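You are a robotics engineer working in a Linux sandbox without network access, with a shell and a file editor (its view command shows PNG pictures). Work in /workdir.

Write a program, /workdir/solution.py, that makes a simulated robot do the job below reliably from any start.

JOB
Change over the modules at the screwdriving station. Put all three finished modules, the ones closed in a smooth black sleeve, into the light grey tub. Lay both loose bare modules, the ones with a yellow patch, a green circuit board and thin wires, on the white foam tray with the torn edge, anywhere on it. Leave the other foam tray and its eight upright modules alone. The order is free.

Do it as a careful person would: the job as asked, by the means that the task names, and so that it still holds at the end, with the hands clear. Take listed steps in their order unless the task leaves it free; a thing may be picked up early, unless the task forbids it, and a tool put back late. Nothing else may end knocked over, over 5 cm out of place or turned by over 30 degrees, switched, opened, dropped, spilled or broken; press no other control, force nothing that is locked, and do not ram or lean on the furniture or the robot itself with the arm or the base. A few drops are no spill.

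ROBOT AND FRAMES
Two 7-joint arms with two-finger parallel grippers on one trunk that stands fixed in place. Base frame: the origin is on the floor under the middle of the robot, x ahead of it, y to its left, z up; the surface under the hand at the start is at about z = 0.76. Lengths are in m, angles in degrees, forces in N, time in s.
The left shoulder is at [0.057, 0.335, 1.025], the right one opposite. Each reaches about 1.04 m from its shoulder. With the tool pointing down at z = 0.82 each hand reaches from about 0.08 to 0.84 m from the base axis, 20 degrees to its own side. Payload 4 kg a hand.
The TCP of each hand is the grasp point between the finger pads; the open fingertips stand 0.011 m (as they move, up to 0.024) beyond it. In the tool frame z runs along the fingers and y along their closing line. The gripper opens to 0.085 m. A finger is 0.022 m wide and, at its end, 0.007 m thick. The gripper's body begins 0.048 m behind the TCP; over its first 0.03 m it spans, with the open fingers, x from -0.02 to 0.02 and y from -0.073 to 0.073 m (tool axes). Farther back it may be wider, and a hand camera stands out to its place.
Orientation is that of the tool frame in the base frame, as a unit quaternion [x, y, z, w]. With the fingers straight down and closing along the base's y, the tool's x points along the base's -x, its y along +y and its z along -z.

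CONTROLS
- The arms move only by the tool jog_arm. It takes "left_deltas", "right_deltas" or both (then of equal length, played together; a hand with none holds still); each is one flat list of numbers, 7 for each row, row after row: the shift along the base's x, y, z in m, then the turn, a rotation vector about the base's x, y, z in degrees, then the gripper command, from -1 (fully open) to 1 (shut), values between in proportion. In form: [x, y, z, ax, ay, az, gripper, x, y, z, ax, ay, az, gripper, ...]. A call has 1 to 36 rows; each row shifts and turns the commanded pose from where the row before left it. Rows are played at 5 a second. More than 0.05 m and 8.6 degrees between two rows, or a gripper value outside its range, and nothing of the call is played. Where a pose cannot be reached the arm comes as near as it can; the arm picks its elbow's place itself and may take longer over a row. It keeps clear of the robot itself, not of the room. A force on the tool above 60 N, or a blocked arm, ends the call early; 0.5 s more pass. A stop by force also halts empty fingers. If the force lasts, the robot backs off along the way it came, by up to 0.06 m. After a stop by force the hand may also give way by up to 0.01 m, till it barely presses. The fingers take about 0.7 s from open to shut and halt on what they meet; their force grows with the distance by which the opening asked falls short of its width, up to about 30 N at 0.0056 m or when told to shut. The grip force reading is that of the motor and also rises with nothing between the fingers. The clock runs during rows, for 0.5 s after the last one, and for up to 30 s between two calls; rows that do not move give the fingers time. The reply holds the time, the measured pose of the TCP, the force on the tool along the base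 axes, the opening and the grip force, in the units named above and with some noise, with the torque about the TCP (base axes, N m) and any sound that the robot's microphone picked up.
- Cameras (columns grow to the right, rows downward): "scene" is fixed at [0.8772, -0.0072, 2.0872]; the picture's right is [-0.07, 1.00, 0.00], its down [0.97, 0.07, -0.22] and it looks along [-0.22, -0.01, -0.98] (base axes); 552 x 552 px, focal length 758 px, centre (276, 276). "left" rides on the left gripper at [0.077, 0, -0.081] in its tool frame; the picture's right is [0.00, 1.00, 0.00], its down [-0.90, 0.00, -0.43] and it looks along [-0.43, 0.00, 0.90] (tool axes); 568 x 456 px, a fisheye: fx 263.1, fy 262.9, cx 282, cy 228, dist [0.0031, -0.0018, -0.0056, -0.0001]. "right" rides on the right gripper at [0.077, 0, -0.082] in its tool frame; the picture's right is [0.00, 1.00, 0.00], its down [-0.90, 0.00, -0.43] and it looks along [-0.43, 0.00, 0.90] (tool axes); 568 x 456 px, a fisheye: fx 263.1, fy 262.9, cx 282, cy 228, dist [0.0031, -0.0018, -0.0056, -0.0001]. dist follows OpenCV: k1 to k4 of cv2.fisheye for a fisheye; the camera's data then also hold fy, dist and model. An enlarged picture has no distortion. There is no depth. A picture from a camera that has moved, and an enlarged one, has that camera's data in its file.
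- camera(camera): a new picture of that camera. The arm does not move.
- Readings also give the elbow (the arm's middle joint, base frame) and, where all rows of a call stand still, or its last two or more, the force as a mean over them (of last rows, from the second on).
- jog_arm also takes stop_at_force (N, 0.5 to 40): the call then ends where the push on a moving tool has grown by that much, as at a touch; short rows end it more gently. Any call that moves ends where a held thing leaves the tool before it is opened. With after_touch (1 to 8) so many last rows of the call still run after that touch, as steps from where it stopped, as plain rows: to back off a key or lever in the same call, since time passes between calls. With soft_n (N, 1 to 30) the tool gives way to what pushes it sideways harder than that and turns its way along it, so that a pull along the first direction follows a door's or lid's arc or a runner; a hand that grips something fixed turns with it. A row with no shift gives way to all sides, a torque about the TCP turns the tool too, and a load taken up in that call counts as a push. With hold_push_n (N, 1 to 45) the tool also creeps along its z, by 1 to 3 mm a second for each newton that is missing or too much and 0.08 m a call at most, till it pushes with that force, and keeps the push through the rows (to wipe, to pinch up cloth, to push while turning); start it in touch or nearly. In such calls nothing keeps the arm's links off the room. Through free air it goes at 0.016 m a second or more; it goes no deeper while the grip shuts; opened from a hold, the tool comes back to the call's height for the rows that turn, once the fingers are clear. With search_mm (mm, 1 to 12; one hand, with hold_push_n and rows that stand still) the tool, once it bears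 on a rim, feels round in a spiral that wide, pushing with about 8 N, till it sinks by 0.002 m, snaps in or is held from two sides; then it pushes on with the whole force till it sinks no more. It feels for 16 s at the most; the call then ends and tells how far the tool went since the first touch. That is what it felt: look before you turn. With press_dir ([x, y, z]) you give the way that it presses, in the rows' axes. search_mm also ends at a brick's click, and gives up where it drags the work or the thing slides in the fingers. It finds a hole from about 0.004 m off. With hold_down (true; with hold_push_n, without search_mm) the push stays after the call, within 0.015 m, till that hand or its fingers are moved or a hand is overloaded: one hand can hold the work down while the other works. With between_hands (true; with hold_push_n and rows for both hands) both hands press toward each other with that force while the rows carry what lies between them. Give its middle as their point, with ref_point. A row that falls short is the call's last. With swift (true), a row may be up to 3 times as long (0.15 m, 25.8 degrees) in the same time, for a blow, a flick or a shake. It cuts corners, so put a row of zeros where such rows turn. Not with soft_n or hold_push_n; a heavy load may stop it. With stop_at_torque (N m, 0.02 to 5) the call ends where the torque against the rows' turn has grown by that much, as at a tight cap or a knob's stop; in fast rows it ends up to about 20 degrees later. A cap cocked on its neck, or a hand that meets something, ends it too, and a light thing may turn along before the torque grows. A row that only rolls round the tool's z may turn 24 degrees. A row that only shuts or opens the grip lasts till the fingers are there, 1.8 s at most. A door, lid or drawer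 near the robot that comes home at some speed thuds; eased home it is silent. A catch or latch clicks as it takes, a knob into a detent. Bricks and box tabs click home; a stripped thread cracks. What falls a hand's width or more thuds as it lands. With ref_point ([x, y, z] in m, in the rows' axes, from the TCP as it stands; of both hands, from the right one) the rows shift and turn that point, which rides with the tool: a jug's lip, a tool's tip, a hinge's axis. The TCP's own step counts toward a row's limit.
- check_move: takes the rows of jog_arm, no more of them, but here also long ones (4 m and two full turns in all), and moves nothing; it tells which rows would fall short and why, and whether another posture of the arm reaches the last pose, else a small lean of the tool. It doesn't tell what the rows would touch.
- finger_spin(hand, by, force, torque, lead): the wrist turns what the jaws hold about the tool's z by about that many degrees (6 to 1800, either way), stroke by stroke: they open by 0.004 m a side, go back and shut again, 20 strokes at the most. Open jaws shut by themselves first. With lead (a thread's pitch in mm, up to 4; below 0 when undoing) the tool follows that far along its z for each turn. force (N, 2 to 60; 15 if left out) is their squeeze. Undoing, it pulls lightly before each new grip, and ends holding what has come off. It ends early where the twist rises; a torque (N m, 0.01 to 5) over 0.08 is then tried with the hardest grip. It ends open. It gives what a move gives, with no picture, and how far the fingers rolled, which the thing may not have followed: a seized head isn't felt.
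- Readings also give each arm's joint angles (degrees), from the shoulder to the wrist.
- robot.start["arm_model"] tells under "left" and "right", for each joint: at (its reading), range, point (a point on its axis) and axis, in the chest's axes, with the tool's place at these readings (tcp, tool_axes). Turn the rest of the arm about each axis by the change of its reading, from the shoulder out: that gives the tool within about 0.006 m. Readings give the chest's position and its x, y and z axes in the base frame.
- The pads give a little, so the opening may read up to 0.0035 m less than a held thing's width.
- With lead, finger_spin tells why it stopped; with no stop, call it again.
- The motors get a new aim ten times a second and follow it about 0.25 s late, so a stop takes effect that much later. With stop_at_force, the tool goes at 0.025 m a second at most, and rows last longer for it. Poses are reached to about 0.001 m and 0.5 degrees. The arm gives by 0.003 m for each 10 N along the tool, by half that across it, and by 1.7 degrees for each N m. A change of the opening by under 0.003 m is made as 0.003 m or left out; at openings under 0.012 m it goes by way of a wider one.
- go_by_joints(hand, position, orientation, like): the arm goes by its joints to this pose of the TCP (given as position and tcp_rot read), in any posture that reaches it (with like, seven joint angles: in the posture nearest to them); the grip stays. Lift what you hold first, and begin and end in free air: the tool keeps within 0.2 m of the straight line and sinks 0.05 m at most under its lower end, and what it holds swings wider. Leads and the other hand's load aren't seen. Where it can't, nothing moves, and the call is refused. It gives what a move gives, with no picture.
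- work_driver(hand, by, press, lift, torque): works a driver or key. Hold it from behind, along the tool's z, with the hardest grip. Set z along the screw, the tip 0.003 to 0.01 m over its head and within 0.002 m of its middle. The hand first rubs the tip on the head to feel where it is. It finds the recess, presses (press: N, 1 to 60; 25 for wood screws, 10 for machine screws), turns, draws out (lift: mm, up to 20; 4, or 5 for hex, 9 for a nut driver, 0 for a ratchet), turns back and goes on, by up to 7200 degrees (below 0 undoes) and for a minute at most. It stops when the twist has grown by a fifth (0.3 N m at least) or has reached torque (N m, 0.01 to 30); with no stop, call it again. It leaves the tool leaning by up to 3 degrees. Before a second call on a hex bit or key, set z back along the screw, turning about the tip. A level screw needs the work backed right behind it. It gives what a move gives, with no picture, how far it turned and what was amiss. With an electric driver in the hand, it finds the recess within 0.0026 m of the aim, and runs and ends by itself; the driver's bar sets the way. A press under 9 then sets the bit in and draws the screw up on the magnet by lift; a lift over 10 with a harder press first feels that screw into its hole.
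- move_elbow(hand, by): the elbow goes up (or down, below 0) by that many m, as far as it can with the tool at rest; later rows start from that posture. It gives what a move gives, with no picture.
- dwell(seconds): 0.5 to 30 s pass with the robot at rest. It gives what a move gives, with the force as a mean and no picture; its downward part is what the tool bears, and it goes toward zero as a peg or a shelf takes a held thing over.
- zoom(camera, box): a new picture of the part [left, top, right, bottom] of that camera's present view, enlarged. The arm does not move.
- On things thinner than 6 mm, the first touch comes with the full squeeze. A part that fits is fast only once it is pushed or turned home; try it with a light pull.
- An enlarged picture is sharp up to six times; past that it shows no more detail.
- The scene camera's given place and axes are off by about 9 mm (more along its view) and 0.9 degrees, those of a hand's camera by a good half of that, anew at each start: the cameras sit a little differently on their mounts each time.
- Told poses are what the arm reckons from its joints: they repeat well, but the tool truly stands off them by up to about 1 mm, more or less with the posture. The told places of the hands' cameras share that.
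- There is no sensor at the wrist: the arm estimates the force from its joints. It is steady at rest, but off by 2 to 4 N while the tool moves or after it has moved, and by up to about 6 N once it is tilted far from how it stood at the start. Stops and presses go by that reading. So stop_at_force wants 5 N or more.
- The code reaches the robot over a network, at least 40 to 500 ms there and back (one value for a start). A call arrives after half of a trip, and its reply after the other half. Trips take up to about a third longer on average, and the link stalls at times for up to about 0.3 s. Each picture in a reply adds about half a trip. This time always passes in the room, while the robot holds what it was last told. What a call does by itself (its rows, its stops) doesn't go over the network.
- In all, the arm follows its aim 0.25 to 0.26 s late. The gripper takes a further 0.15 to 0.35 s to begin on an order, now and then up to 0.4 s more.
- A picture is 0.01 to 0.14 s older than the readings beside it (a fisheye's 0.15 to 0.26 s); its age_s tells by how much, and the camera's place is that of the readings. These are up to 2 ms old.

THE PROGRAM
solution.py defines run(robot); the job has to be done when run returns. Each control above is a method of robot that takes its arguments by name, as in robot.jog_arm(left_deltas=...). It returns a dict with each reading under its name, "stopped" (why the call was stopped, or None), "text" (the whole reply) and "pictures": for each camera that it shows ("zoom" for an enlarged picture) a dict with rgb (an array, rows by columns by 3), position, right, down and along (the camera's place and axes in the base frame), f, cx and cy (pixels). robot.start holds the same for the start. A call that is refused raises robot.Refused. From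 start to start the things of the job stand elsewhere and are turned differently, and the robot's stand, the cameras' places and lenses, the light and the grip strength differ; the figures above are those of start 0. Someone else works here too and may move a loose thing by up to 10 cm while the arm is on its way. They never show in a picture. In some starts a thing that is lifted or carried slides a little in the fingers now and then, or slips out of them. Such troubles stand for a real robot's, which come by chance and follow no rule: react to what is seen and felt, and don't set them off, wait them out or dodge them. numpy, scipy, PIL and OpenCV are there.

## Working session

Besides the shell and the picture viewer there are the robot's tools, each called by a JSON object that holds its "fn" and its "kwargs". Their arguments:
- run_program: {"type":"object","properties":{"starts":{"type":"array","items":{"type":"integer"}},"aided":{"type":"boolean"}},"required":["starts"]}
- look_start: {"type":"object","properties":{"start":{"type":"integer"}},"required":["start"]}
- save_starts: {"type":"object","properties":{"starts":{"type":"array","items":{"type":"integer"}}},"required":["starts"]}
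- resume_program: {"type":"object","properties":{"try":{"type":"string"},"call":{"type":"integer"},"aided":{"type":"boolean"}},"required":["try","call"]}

Start 0 reads:
time_s: 0.0
left_position: [0.4177, 0.1915, 1.091]
left_tcp_rot: [0.001, 1.0, 0.0, 0.0]
left_contact_force: [0.0, 0.0, 0.0]
left_wrist_torque: [0.0, 0.0, 0.0]
left_grip_width: 0.0851
left_grip_force: 0.1
left_joint angles: [-28.4, 23.3, -72.9, 85.8, 22.3, 87.1, 135.8]
left_elbow: [0.197, 0.415, 1.414]
right_position: [0.4715, -0.2688, 1.0668]
right_tcp_rot: [-0.001, 1.0, -0.001, 0.001]
right_contact_force: [0.0, 0.0, 0.0]
right_wrist_torque: [0.0, 0.0, 0.0]
right_grip_width: 0.0851
right_grip_force: 0.1
right_joint angles: [-36.0, 30.4, -73.3, 84.0, 29.2, 86.8, 143.5]
right_elbow: [0.222, -0.4601, 1.3911]
chest position: [0.0001, -0.0, 1.0247]
chest axes: [[1.0, 0.0, 0.0], [0.0, 1.0, 0.0], [0.0, 0.0, 1.0]]
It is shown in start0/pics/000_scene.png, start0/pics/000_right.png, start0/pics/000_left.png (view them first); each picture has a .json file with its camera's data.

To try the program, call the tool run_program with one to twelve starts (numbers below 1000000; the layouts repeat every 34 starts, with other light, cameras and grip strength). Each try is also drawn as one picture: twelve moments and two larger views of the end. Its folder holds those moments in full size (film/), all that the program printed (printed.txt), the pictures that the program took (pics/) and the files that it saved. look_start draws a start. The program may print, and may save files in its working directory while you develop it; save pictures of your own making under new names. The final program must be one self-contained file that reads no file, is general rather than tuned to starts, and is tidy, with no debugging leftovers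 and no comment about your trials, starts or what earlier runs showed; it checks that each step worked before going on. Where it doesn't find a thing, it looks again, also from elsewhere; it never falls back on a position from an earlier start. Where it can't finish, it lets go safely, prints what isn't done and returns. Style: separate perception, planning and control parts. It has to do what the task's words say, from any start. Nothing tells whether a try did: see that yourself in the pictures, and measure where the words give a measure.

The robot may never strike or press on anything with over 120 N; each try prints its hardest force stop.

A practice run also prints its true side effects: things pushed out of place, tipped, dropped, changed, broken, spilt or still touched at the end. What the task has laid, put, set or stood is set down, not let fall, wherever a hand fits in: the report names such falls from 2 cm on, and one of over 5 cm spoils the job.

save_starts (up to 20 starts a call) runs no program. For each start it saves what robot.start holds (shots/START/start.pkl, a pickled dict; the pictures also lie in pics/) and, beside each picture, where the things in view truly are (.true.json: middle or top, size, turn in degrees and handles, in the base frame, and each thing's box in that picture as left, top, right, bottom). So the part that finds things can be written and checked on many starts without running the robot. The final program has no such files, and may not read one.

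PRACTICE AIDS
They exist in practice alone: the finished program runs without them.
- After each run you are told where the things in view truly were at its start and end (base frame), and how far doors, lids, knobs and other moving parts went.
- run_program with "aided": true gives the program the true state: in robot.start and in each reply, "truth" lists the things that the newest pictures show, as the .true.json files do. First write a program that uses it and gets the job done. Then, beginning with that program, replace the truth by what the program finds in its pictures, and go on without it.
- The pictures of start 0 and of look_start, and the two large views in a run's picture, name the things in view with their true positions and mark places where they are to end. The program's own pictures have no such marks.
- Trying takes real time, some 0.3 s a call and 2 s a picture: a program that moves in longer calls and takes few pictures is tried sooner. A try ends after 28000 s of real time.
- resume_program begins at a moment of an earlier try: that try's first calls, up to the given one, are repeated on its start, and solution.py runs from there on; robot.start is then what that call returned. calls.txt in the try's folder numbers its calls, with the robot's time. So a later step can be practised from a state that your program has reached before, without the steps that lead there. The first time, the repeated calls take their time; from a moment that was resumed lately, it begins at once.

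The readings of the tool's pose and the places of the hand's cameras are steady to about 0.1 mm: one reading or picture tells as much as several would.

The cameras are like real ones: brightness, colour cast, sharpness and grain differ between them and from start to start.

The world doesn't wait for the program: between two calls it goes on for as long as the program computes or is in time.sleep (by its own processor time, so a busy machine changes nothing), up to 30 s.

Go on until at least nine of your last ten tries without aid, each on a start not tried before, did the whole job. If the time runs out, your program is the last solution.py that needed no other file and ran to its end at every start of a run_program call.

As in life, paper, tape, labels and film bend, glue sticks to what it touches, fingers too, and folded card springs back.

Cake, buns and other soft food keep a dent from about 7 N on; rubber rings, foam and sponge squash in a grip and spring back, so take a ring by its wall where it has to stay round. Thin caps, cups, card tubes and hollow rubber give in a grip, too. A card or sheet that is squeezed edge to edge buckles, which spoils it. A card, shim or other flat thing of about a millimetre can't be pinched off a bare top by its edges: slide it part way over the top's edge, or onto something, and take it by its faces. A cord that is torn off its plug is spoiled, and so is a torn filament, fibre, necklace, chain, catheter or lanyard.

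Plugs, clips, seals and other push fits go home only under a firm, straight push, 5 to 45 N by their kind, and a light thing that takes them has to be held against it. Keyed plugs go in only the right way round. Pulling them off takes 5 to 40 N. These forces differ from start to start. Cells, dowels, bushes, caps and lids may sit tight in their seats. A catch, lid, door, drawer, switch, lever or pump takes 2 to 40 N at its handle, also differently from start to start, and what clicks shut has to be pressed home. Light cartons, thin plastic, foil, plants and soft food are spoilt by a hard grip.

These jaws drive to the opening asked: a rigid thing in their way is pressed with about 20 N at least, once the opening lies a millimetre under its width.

```bash
cd /workdir; ls -laR . | head -50; cat start0/pics/*.json; nproc; free -g; python3 -V; pip list 2>/dev/null
```

```text
.:
total 16
drwxr-xr-x  4 agent agent 4096 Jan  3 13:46 .
drwxr-xr-x 22 root  root  4096 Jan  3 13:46 ..
drwxr-xr-x  2 agent agent 4096 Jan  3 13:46 pics
drwxr-xr-x  3 agent agent 4096 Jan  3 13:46 start0

./pics:
total 8
drwxr-xr-x 2 agent agent 4096 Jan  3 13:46 .
drwxr-xr-x 4 agent agent 4096 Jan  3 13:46 ..

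./start0:
total 12
drwxr-xr-x 3 agent agent 4096 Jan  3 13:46 .
drwxr-xr-x 4 agent agent 4096 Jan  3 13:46 ..
drwxr-xr-x 2 agent agent 4096 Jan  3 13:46 pics

./start0/pics:
total 1084
drwxr-xr-x 2 agent agent   4096 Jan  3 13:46 .
drwxr-xr-x 3 agent agent   4096 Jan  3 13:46 ..
-rw-r--r-- 1 agent agent    272 Jan  1  1970 000_left.json
-rw-r--r-- 1 agent agent 321064 Jan  1  1970 000_left.png
-rw-r--r-- 1 agent agent    273 Jan  1  1970 000_right.json
-rw-r--r-- 1 agent agent 336751 Jan  1  1970 000_right.png
-rw-r--r-- 1 agent agent    198 Jan  1  1970 000_scene.json
-rw-r--r-- 1 agent agent 425683 Jan  1  1970 000_scene.png
{"position": [0.3407, 0.1915, 1.1708], "right": [0.0005, 1.0, 0.0012], "down": [0.9027, -0.001, 0.4301], "along": [0.4301, 0.0008, -0.9027], "f": 263.1, "cx": 282.0, "cy": 228.0, "fy": 262.9, "dist": [0.0031, -0.0018, -0.0056, -0.0001], "model": "fisheye", "age_s": 0.214}{"position": [0.3943, -0.2682, 1.1497], "right": [-0.0019, 1.0, 0.0003], "down": [0.9024, 0.0017, 0.4309], "along": [0.4309, 0.001, -0.9024], "f": 263.1, "cx": 282.0, "cy": 228.0, "fy": 262.9, "dist": [0.0031, -0.0018, -0.0056, -0.0001], "model": "fisheye", "age_s": 0.215}{"position": [0.8772, -0.0072, 2.0872], "right": [-0.0681, 0.9977, 0.0], "down": [0.9737, 0.0665, -0.2178], "along": [-0.2173, -0.0148, -0.976], "f": 758.3, "cx": 276.0, "cy": 276.0, "age_s": 0.037}2
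               total        used        free      shared  buff/cache   available
Mem:               3           0           3           0           0           3
Swap:              0           0           0
Python 3.13.15
```

View /workdir/start0/pics/000_scene.png

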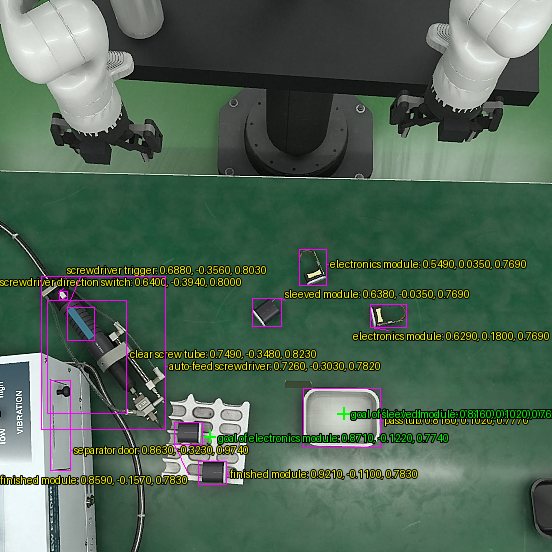

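View /workdir/start0/pics/000_left.png

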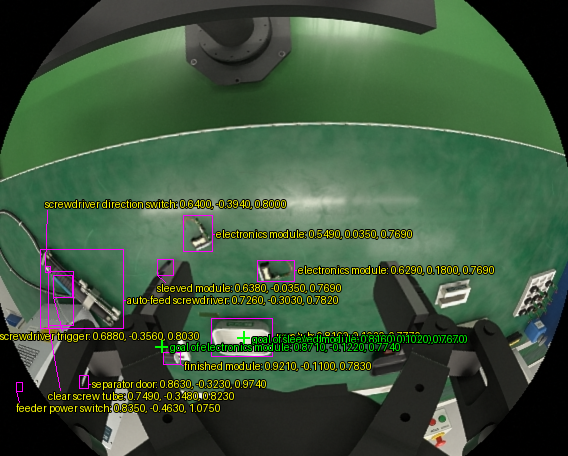

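View /workdir/start0/pics/000_right.png

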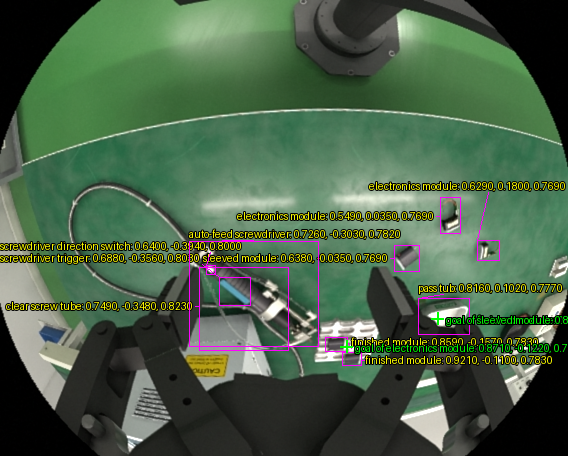

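{"fn": "save_starts", "kwargs": {"starts": [0,1,2,3,4,5,6,7,8,9,10,11,12,13,14,15,16,17,18,19]}}

```text
shots/0: start.pkl, pics/000_scene.true.json, pics/000_right.true.json, pics/000_left.true.json
shots/1: start.pkl, pics/000_scene.true.json, pics/000_right.true.json, pics/000_left.true.json
shots/2: start.pkl, pics/000_scene.true.json, pics/000_right.true.json, pics/000_left.true.json
shots/3: start.pkl, pics/000_scene.true.json, pics/000_right.true.json, pics/000_left.true.json
shots/4: start.pkl, pics/000_scene.true.json, pics/000_right.true.json, pics/000_left.true.json
shots/5: start.pkl, pics/000_scene.true.json, pics/000_right.true.json, pics/000_left.true.json
shots/6: start.pkl, pics/000_scene.true.json, pics/000_right.true.json, pics/000_left.true.json
shots/7: start.pkl, pics/000_scene.true.json, pics/000_right.true.json, pics/000_left.true.json
shots/8: start.pkl, pics/000_scene.true.json, pics/000_right.true.json, pics/000_left.true.json
shots/9: start.pkl, pics/000_scene.true.json, pics/000_right.true.json, pics/000_left.true.json
shots/10: start.pkl, pics/000_scene.true.json, pics/000_right.true.json, pics/000_left.true.json
shots/11: start.pkl, pics/000_scene.true.json, pics/000_right.true.json, pics/000_left.true.json
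shots/12: start.pkl, pics/000_scene.true.json, pics/000_right.true.json, pics/000_left.true.json
shots/13: start.pkl, pics/000_scene.true.json, pics/000_right.true.json, pics/000_left.true.json
shots/14: start.pkl, pics/000_scene.true.json, pics/000_right.true.json, pics/000_left.true.json
shots/15: start.pkl, pics/000_scene.true.json, pics/000_right.true.json, pics/000_left.true.json
shots/16: start.pkl, pics/000_scene.true.json, pics/000_right.true.json, pics/000_left.true.json
shots/17: start.pkl, pics/000_scene.true.json, pics/000_right.true.json, pics/000_left.true.json
shots/18: start.pkl, pics/000_scene.true.json, pics/000_right.true.json, pics/000_left.true.json
shots/19: start.pkl, pics/000_scene.true.json, pics/000_right.true.json, pics/000_left.true.json
```

```bash
cd /workdir; ls -R shots | head -40; python3 -c "
import numpy, scipy, cv2, PIL; print(numpy.__version__, scipy.__version__, cv2.__version__, PIL.__version__)"; python3 -c "import matplotlib" ; python3 -c "import sklearn"; python3 -c "import torch"; which gcc g++ cc
```

```text
shots:
0
1
10
11
12
13
14
15
16
17
18
19
2
3
4
5
6
7
8
9

shots/0:
pics
start.pkl

shots/0/pics:
000_left.json
000_left.png
000_left.true.json
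000_right.json
000_right.png
000_right.true.json
000_scene.json
000_scene.png
000_scene.true.json

shots/1:
pics
start.pkl
2.3.5 1.16.1 4.12.0 12.3.0Traceback (most recent call last):
  File "<string>", line 1, in <module>
    import matplotlib
ModuleNotFoundError: No module named 'matplotlib'
Traceback (most recent call last):
  File "<string>", line 1, in <module>
    import sklearn
ModuleNotFoundError: No module named 'sklearn'
Traceback (most recent call last):
  File "<string>", line 1, in <module>
    import torch
ModuleNotFoundError: No module named 'torch'
which: no gcc in (/usr/local/sbin:/usr/local/bin:/usr/sbin:/usr/bin:/sbin:/bin)
which: no g++ in (/usr/local/sbin:/usr/local/bin:/usr/sbin:/usr/bin:/sbin:/bin)
which: no cc in (/usr/local/sbin:/usr/local/bin:/usr/sbin:/usr/bin:/sbin:/bin)
```

```bash
cd /workdir; cat shots/0/pics/000_scene.true.json; echo; cat shots/0/pics/000_left.true.json; echo; python3 -c "
import pickle,pprint
d=pickle.load(open('shots/0/start.pkl','rb'))
for k,v in d.items():
    if k=='pictures':
        for c,p in v.items(): print(c,{a:(b.shape if a=='rgb' else b) for a,b in p.items()})
    else: print(k,v)
"
python3 -c "
from PIL import Image
for g in range(0,20,6):
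    W=Image.new('RGB',(552*3,552*2))
    for i in range(6):
        if g+i<20: W.paste(Image.open(f'shots/{g+i}/pics/000_scene.png'),(552*(i%3),552*(i//3)))
    W.save(f'pics/m{g}.png')
"
```

```text
{"time_s": 0.0, "things": [{"name": "finished module", "centre": [0.859, -0.157, 0.783], "size": [0.047, 0.035, 0.018], "yaw": -87.0, "tilt": 0, "foot_top_z": [0.774, 0.791], "box": [174, 422, 202, 444]}, {"name": "pass tub", "centre": [0.816, 0.102, 0.777], "size": [0.125, 0.092, 0.034], "yaw": -87.0, "tilt": 0, "foot_top_z": [0.76, 0.795], "box": [303, 388, 380, 447]}, {"name": "finished module", "centre": [0.921, -0.11, 0.783], "size": [0.047, 0.035, 0.018], "yaw": -87.0, "tilt": 0, "foot_top_z": [0.774, 0.791], "box": [198, 461, 226, 484]}, {"name": "sleeved module", "centre": [0.638, -0.035, 0.769], "size": [0.047, 0.035, 0.018], "yaw": 132.0, "tilt": 0, "foot_top_z": [0.76, 0.777], "box": [252, 298, 281, 326]}, {"name": "electronics module", "centre": [0.629, 0.18, 0.769], "size": [0.062, 0.035, 0.018], "yaw": 104.0, "tilt": 0, "foot_top_z": [0.76, 0.777], "box": [370, 304, 406, 327]}, {"name": "torn foam tray", "top": [0.871, -0.122, 0.774], "size": [0.1, 0.11], "yaw": -91.0}, {"name": "electronics module", "centre": [0.549, 0.035, 0.769], "size": [0.065, 0.035, 0.018], "yaw": -154.0, "tilt": 0, "foot_top_z": [0.76, 0.777], "box": [299, 249, 326, 285]}, {"name": "screwdriver direction switch", "centre": [0.64, -0.394, 0.8], "handles": [[0.64, -0.394, 0.802]], "moves": "slides", "axis": [0.68, -0.73, 0.0], "now": -0.004, "shut_open": [-0.004, 0.004], "box": [59, 291, 67, 299]}, {"name": "screwdriver trigger", "centre": [0.688, -0.356, 0.803], "handles": [[0.703, -0.342, 0.804]], "moves": "turns", "axis": [-0.68, 0.73, 0.0], "pivot": [0.665, -0.377, 0.8], "now": -0.0,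 "shut_open": [0.0, 3.0], "box": [67, 307, 94, 340]}, {"name": "clear screw tube", "centre": [0.749, -0.348, 0.823], "corners": [[0.832, -0.274, 0.809], [0.832, -0.262, 0.802], [0.65, -0.422, 0.783], [0.65, -0.422, 0.783]], "top_z": 0.85, "box": [47, 300, 126, 413]}, {"name": "auto-feed screwdriver", "centre": [0.726, -0.303, 0.782], "size": [0.33, 0.088, 0.044], "yaw": -137.0, "tilt": 1, "foot_top_z": [0.758, 0.806], "handles": [[0.686, -0.358, 0.78]], "box": [41, 276, 165, 429]}, {"name": "separator door", "centre": [0.863, -0.323, 0.974], "handles": [[0.816, -0.316, 0.985]], "moves": "turns", "axis": [0.0, 0.0, -1.0], "pivot": [0.925, -0.312, 0.925], "now": 0.0, "shut_open": [0.0, 110.0], "box": [50, 380, 70, 470]}, {"name": "feeder power switch", "centre": [0.835, -0.463, 1.075], "handles": [[0.836, -0.465, 1.079]], "moves": "turns", "axis": [0.99, 0.16, 0.0], "pivot": [0.835, -0.458, 1.063], "now": 24.0, "shut_open": [-24.0, 24.0]}]}
{"time_s": 0.0, "things": [{"name": "finished module", "centre": [0.859, -0.157, 0.783], "size": [0.047, 0.035, 0.018], "yaw": -87.0, "tilt": 0, "foot_top_z": [0.774, 0.791]}, {"name": "pass tub", "centre": [0.816, 0.102, 0.777], "size": [0.125, 0.092, 0.034], "yaw": -87.0, "tilt": 0, "foot_top_z": [0.76, 0.795], "box": [211, 318, 272, 356]}, {"name": "finished module", "centre": [0.921, -0.11, 0.783], "size": [0.047, 0.035, 0.018], "yaw": -87.0, "tilt": 0, "foot_top_z": [0.774, 0.791], "box": [163, 352, 180, 364]}, {"name": "sleeved module", "centre": [0.638, -0.035, 0.769], "size": [0.047, 0.035, 0.018], "yaw": 132.0, "tilt": 0, "foot_top_z": [0.76, 0.777], "box": [157, 259, 173, 275]}, {"name": "electronics module", "centre": [0.629, 0.18, 0.769], "size": [0.062, 0.035, 0.018], "yaw": 104.0, "tilt": 0, "foot_top_z": [0.76, 0.777], "box":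 [257, 260, 294, 281]}, {"name": "torn foam tray", "top": [0.871, -0.122, 0.774], "size": [0.1, 0.11], "yaw": -91.0}, {"name": "electronics module", "centre": [0.549, 0.035, 0.769], "size": [0.065, 0.035, 0.018], "yaw": -154.0, "tilt": 0, "foot_top_z": [0.76, 0.777], "box": [183, 215, 212, 251]}, {"name": "screwdriver direction switch", "centre": [0.64, -0.394, 0.8], "handles": [[0.64, -0.394, 0.802]], "moves": "slides", "axis": [0.68, -0.73, 0.0], "now": -0.004, "shut_open": [-0.004, 0.004], "box": [45, 266, 50, 272]}, {"name": "screwdriver trigger", "centre": [0.688, -0.356, 0.803], "handles": [[0.703, -0.342, 0.804]], "moves": "turns", "axis": [-0.68, 0.73, 0.0], "pivot": [0.665, -0.377, 0.8], "now": -0.0, "shut_open": [0.0, 3.0], "box": [53, 275, 72, 297]}, {"name": "clear screw tube", "centre": [0.749, -0.348, 0.823], "corners": [[0.832, -0.274, 0.809], [0.832, -0.262, 0.802], [0.65, -0.422, 0.783], [0.65, -0.422, 0.783]], "top_z": 0.85, "box": [48, 271, 73, 325]}, {"name": "auto-feed screwdriver", "centre": [0.726, -0.303, 0.782], "size": [0.33, 0.088, 0.044], "yaw": -137.0, "tilt": 1, "foot_top_z": [0.758, 0.806], "handles": [[0.686, -0.358, 0.78]], "box": [40, 249, 123, 328]}, {"name": "separator door", "centre": [0.863, -0.323, 0.974], "handles": [[0.816, -0.316, 0.985]], "moves": "turns", "axis": [0.0, 0.0, -1.0], "pivot": [0.925, -0.312, 0.925], "now": 0.0, "shut_open": [0.0, 110.0], "box": [79, 375, 88, 388]}, {"name": "feeder power switch", "centre": [0.835, -0.463, 1.075], "handles": [[0.836, -0.465, 1.079]], "moves": "turns", "axis": [0.99, 0.16, 0.0], "pivot": [0.835, -0.458, 1.063], "now": 24.0, "shut_open": [-24.0, 24.0], "box": [16, 382, 22, 391]}]}
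stopped None
text time_s: 0.0
left_position: [0.4177, 0.1915, 1.091]
left_tcp_rot: [0.001, 1.0, 0.0, 0.0]
left_contact_force: [0.0, 0.0, 0.0]
left_wrist_torque: [0.0, 0.0, 0.0]
left_grip_width: 0.0851
left_grip_force: 0.1
left_joint angles: [-28.4, 23.3, -72.9, 85.8, 22.3, 87.1, 135.8]
left_elbow: [0.197, 0.415, 1.414]
right_position: [0.4715, -0.2688, 1.0668]
right_tcp_rot: [-0.001, 1.0, -0.001, 0.001]
right_contact_force: [0.0, 0.0, 0.0]
right_wrist_torque: [0.0, 0.0, 0.0]
right_grip_width: 0.0851
right_grip_force: 0.1
right_joint angles: [-36.0, 30.4, -73.3, 84.0, 29.2, 86.8, 143.5]
right_elbow: [0.222, -0.4601, 1.3911]
chest position: [0.0001, -0.0, 1.0247]
chest axes: [[1.0, 0.0, 0.0], [0.0, 1.0, 0.0], [0.0, 0.0, 1.0]]
time_s 0.0
left_position [0.4177, 0.1915, 1.091]
left_tcp_rot [0.001, 1.0, 0.0, 0.0]
left_contact_force [0.0, 0.0, 0.0]
left_wrist_torque [0.0, 0.0, 0.0]
left_grip_width 0.0851
left_grip_force 0.1
left_joint angles [-28.4, 23.3, -72.9, 85.8, 22.3, 87.1, 135.8]
left_elbow [0.197, 0.415, 1.414]
right_position [0.4715, -0.2688, 1.0668]
right_tcp_rot [-0.001, 1.0, -0.001, 0.001]
right_contact_force [0.0, 0.0, 0.0]
right_wrist_torque [0.0, 0.0, 0.0]
right_grip_width 0.0851
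right_grip_force 0.1
right_joint angles [-36.0, 30.4, -73.3, 84.0, 29.2, 86.8, 143.5]
right_elbow [0.222, -0.4601, 1.3911]
chest position [0.0001, -0.0, 1.0247]
chest axes [[1.0, 0.0, 0.0], [0.0, 1.0, 0.0], [0.0, 0.0, 1.0]]
scene {'position': array([ 0.8772, -0.0072,  2.0872]), 'right': array([-0.0681,  0.9977,  0.    ]), 'down': array([ 0.9737,  0.0665, -0.2178]), 'along': array([-0.2173, -0.0148, -0.976 ]), 'f': 758.3, 'cx': 276.0, 'cy': 276.0, 'age_s': 0.037, 'rgb': (552, 552, 3)}
right {'position': array([ 0.3943, -0.2682,  1.1497]), 'right': array([-1.9e-03,  1.0e+00,  3.0e-04]), 'down': array([0.9024, 0.0017, 0.4309]), 'along': array([ 0.4309,  0.001 , -0.9024]), 'f': 263.1, 'cx': 282.0, 'cy': 228.0, 'fy': 262.9, 'dist': array([ 0.0031, -0.0018, -0.0056, -0.0001]), 'model': 'fisheye', 'age_s': 0.215, 'rgb': (456, 568, 3)}
left {'position': array([0.3407, 0.1915, 1.1708]), 'right': array([5.0e-04, 1.0e+00, 1.2e-03]), 'down': array([ 0.9027, -0.001 ,  0.4301]), 'along': array([ 4.301e-01,  8.000e-04, -9.027e-01]), 'f': 263.1, 'cx': 282.0, 'cy': 228.0, 'fy': 262.9, 'dist': array([ 0.0031, -0.0018, -0.0056, -0.0001]), 'model': 'fisheye', 'age_s': 0.214, 'rgb': (456, 568, 3)}
arm_model {'left': {'at': [-28.43, 23.33, -72.94, 85.84, 22.28, 87.15, 135.81], 'range': [[-175.0, 175.0], [-126.0, 126.0], [-175.0, 175.0], [2.0, 145.0], [-175.0, 175.0], [-117.0, 117.0], [-175.0, 175.0]], 'point': [[0.06, 0.33, -0.1284], [0.0574, 0.3347, 0.0], [0.1277, 0.38, 0.1932], [0.1969, 0.4154, 0.3888], [0.342, 0.2658, 0.3809], [0.4177, 0.1918, 0.3757], [0.4176, 0.1917, 0.2082]], 'axis': [[0.0, 0.0, -1.0], [-0.4761, 0.8794, 0.0], [0.3483, 0.1886, 0.9182], [0.6323, 0.6759, -0.3787], [0.7154, -0.697, -0.0493], [0.6978, 0.7163, 0.0], [0.0004, -0.0003, -1.0]], 'slides': [False, False, False, False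, False, False, False], 'tcp': [0.4177, 0.1916, 0.0662], 'tool_axes': [[-1.0, 0.001, -0.0004], [0.001, 1.0, -0.0003], [0.0004, -0.0003, -1.0]]}, 'right': {'at': [-36.0, 30.43, -73.26, 84.02, 29.15, 86.82, 143.54], 'range': [[-175.0, 175.0], [-126.0, 126.0], [-175.0, 175.0], [2.0, 145.0], [-175.0, 175.0], [-117.0, 117.0], [-175.0, 175.0]], 'point': [[0.06, -0.33, -0.1284], [0.0568, -0.3344, 0.0], [0.1393, -0.4021, 0.1814], [0.2223, -0.4602, 0.3659], [0.3864, -0.3317, 0.3575], [0.4712, -0.2686, 0.3516], [0.4713, -0.2686, 0.1842]], 'axis': [[0.0, 0.0, 1.0], [0.5877, 0.8091, 0.0], [-0.4098, 0.2977, -0.8623], [-0.4988, 0.7183, 0.485], [-0.8023, -0.5944, 0.0553], [-0.5954, 0.8034, -0.0016], [-0.0011, 0.0011, 1.0]], 'slides': [False, False, False, False, False, False, False], 'tcp': [0.4715, -0.2688, 0.0421], 'tool_axes': [[-1.0, -0.0015, -0.0011], [-0.0015, 1.0, -0.0011], [0.0011, -0.0011, -1.0]]}}
```

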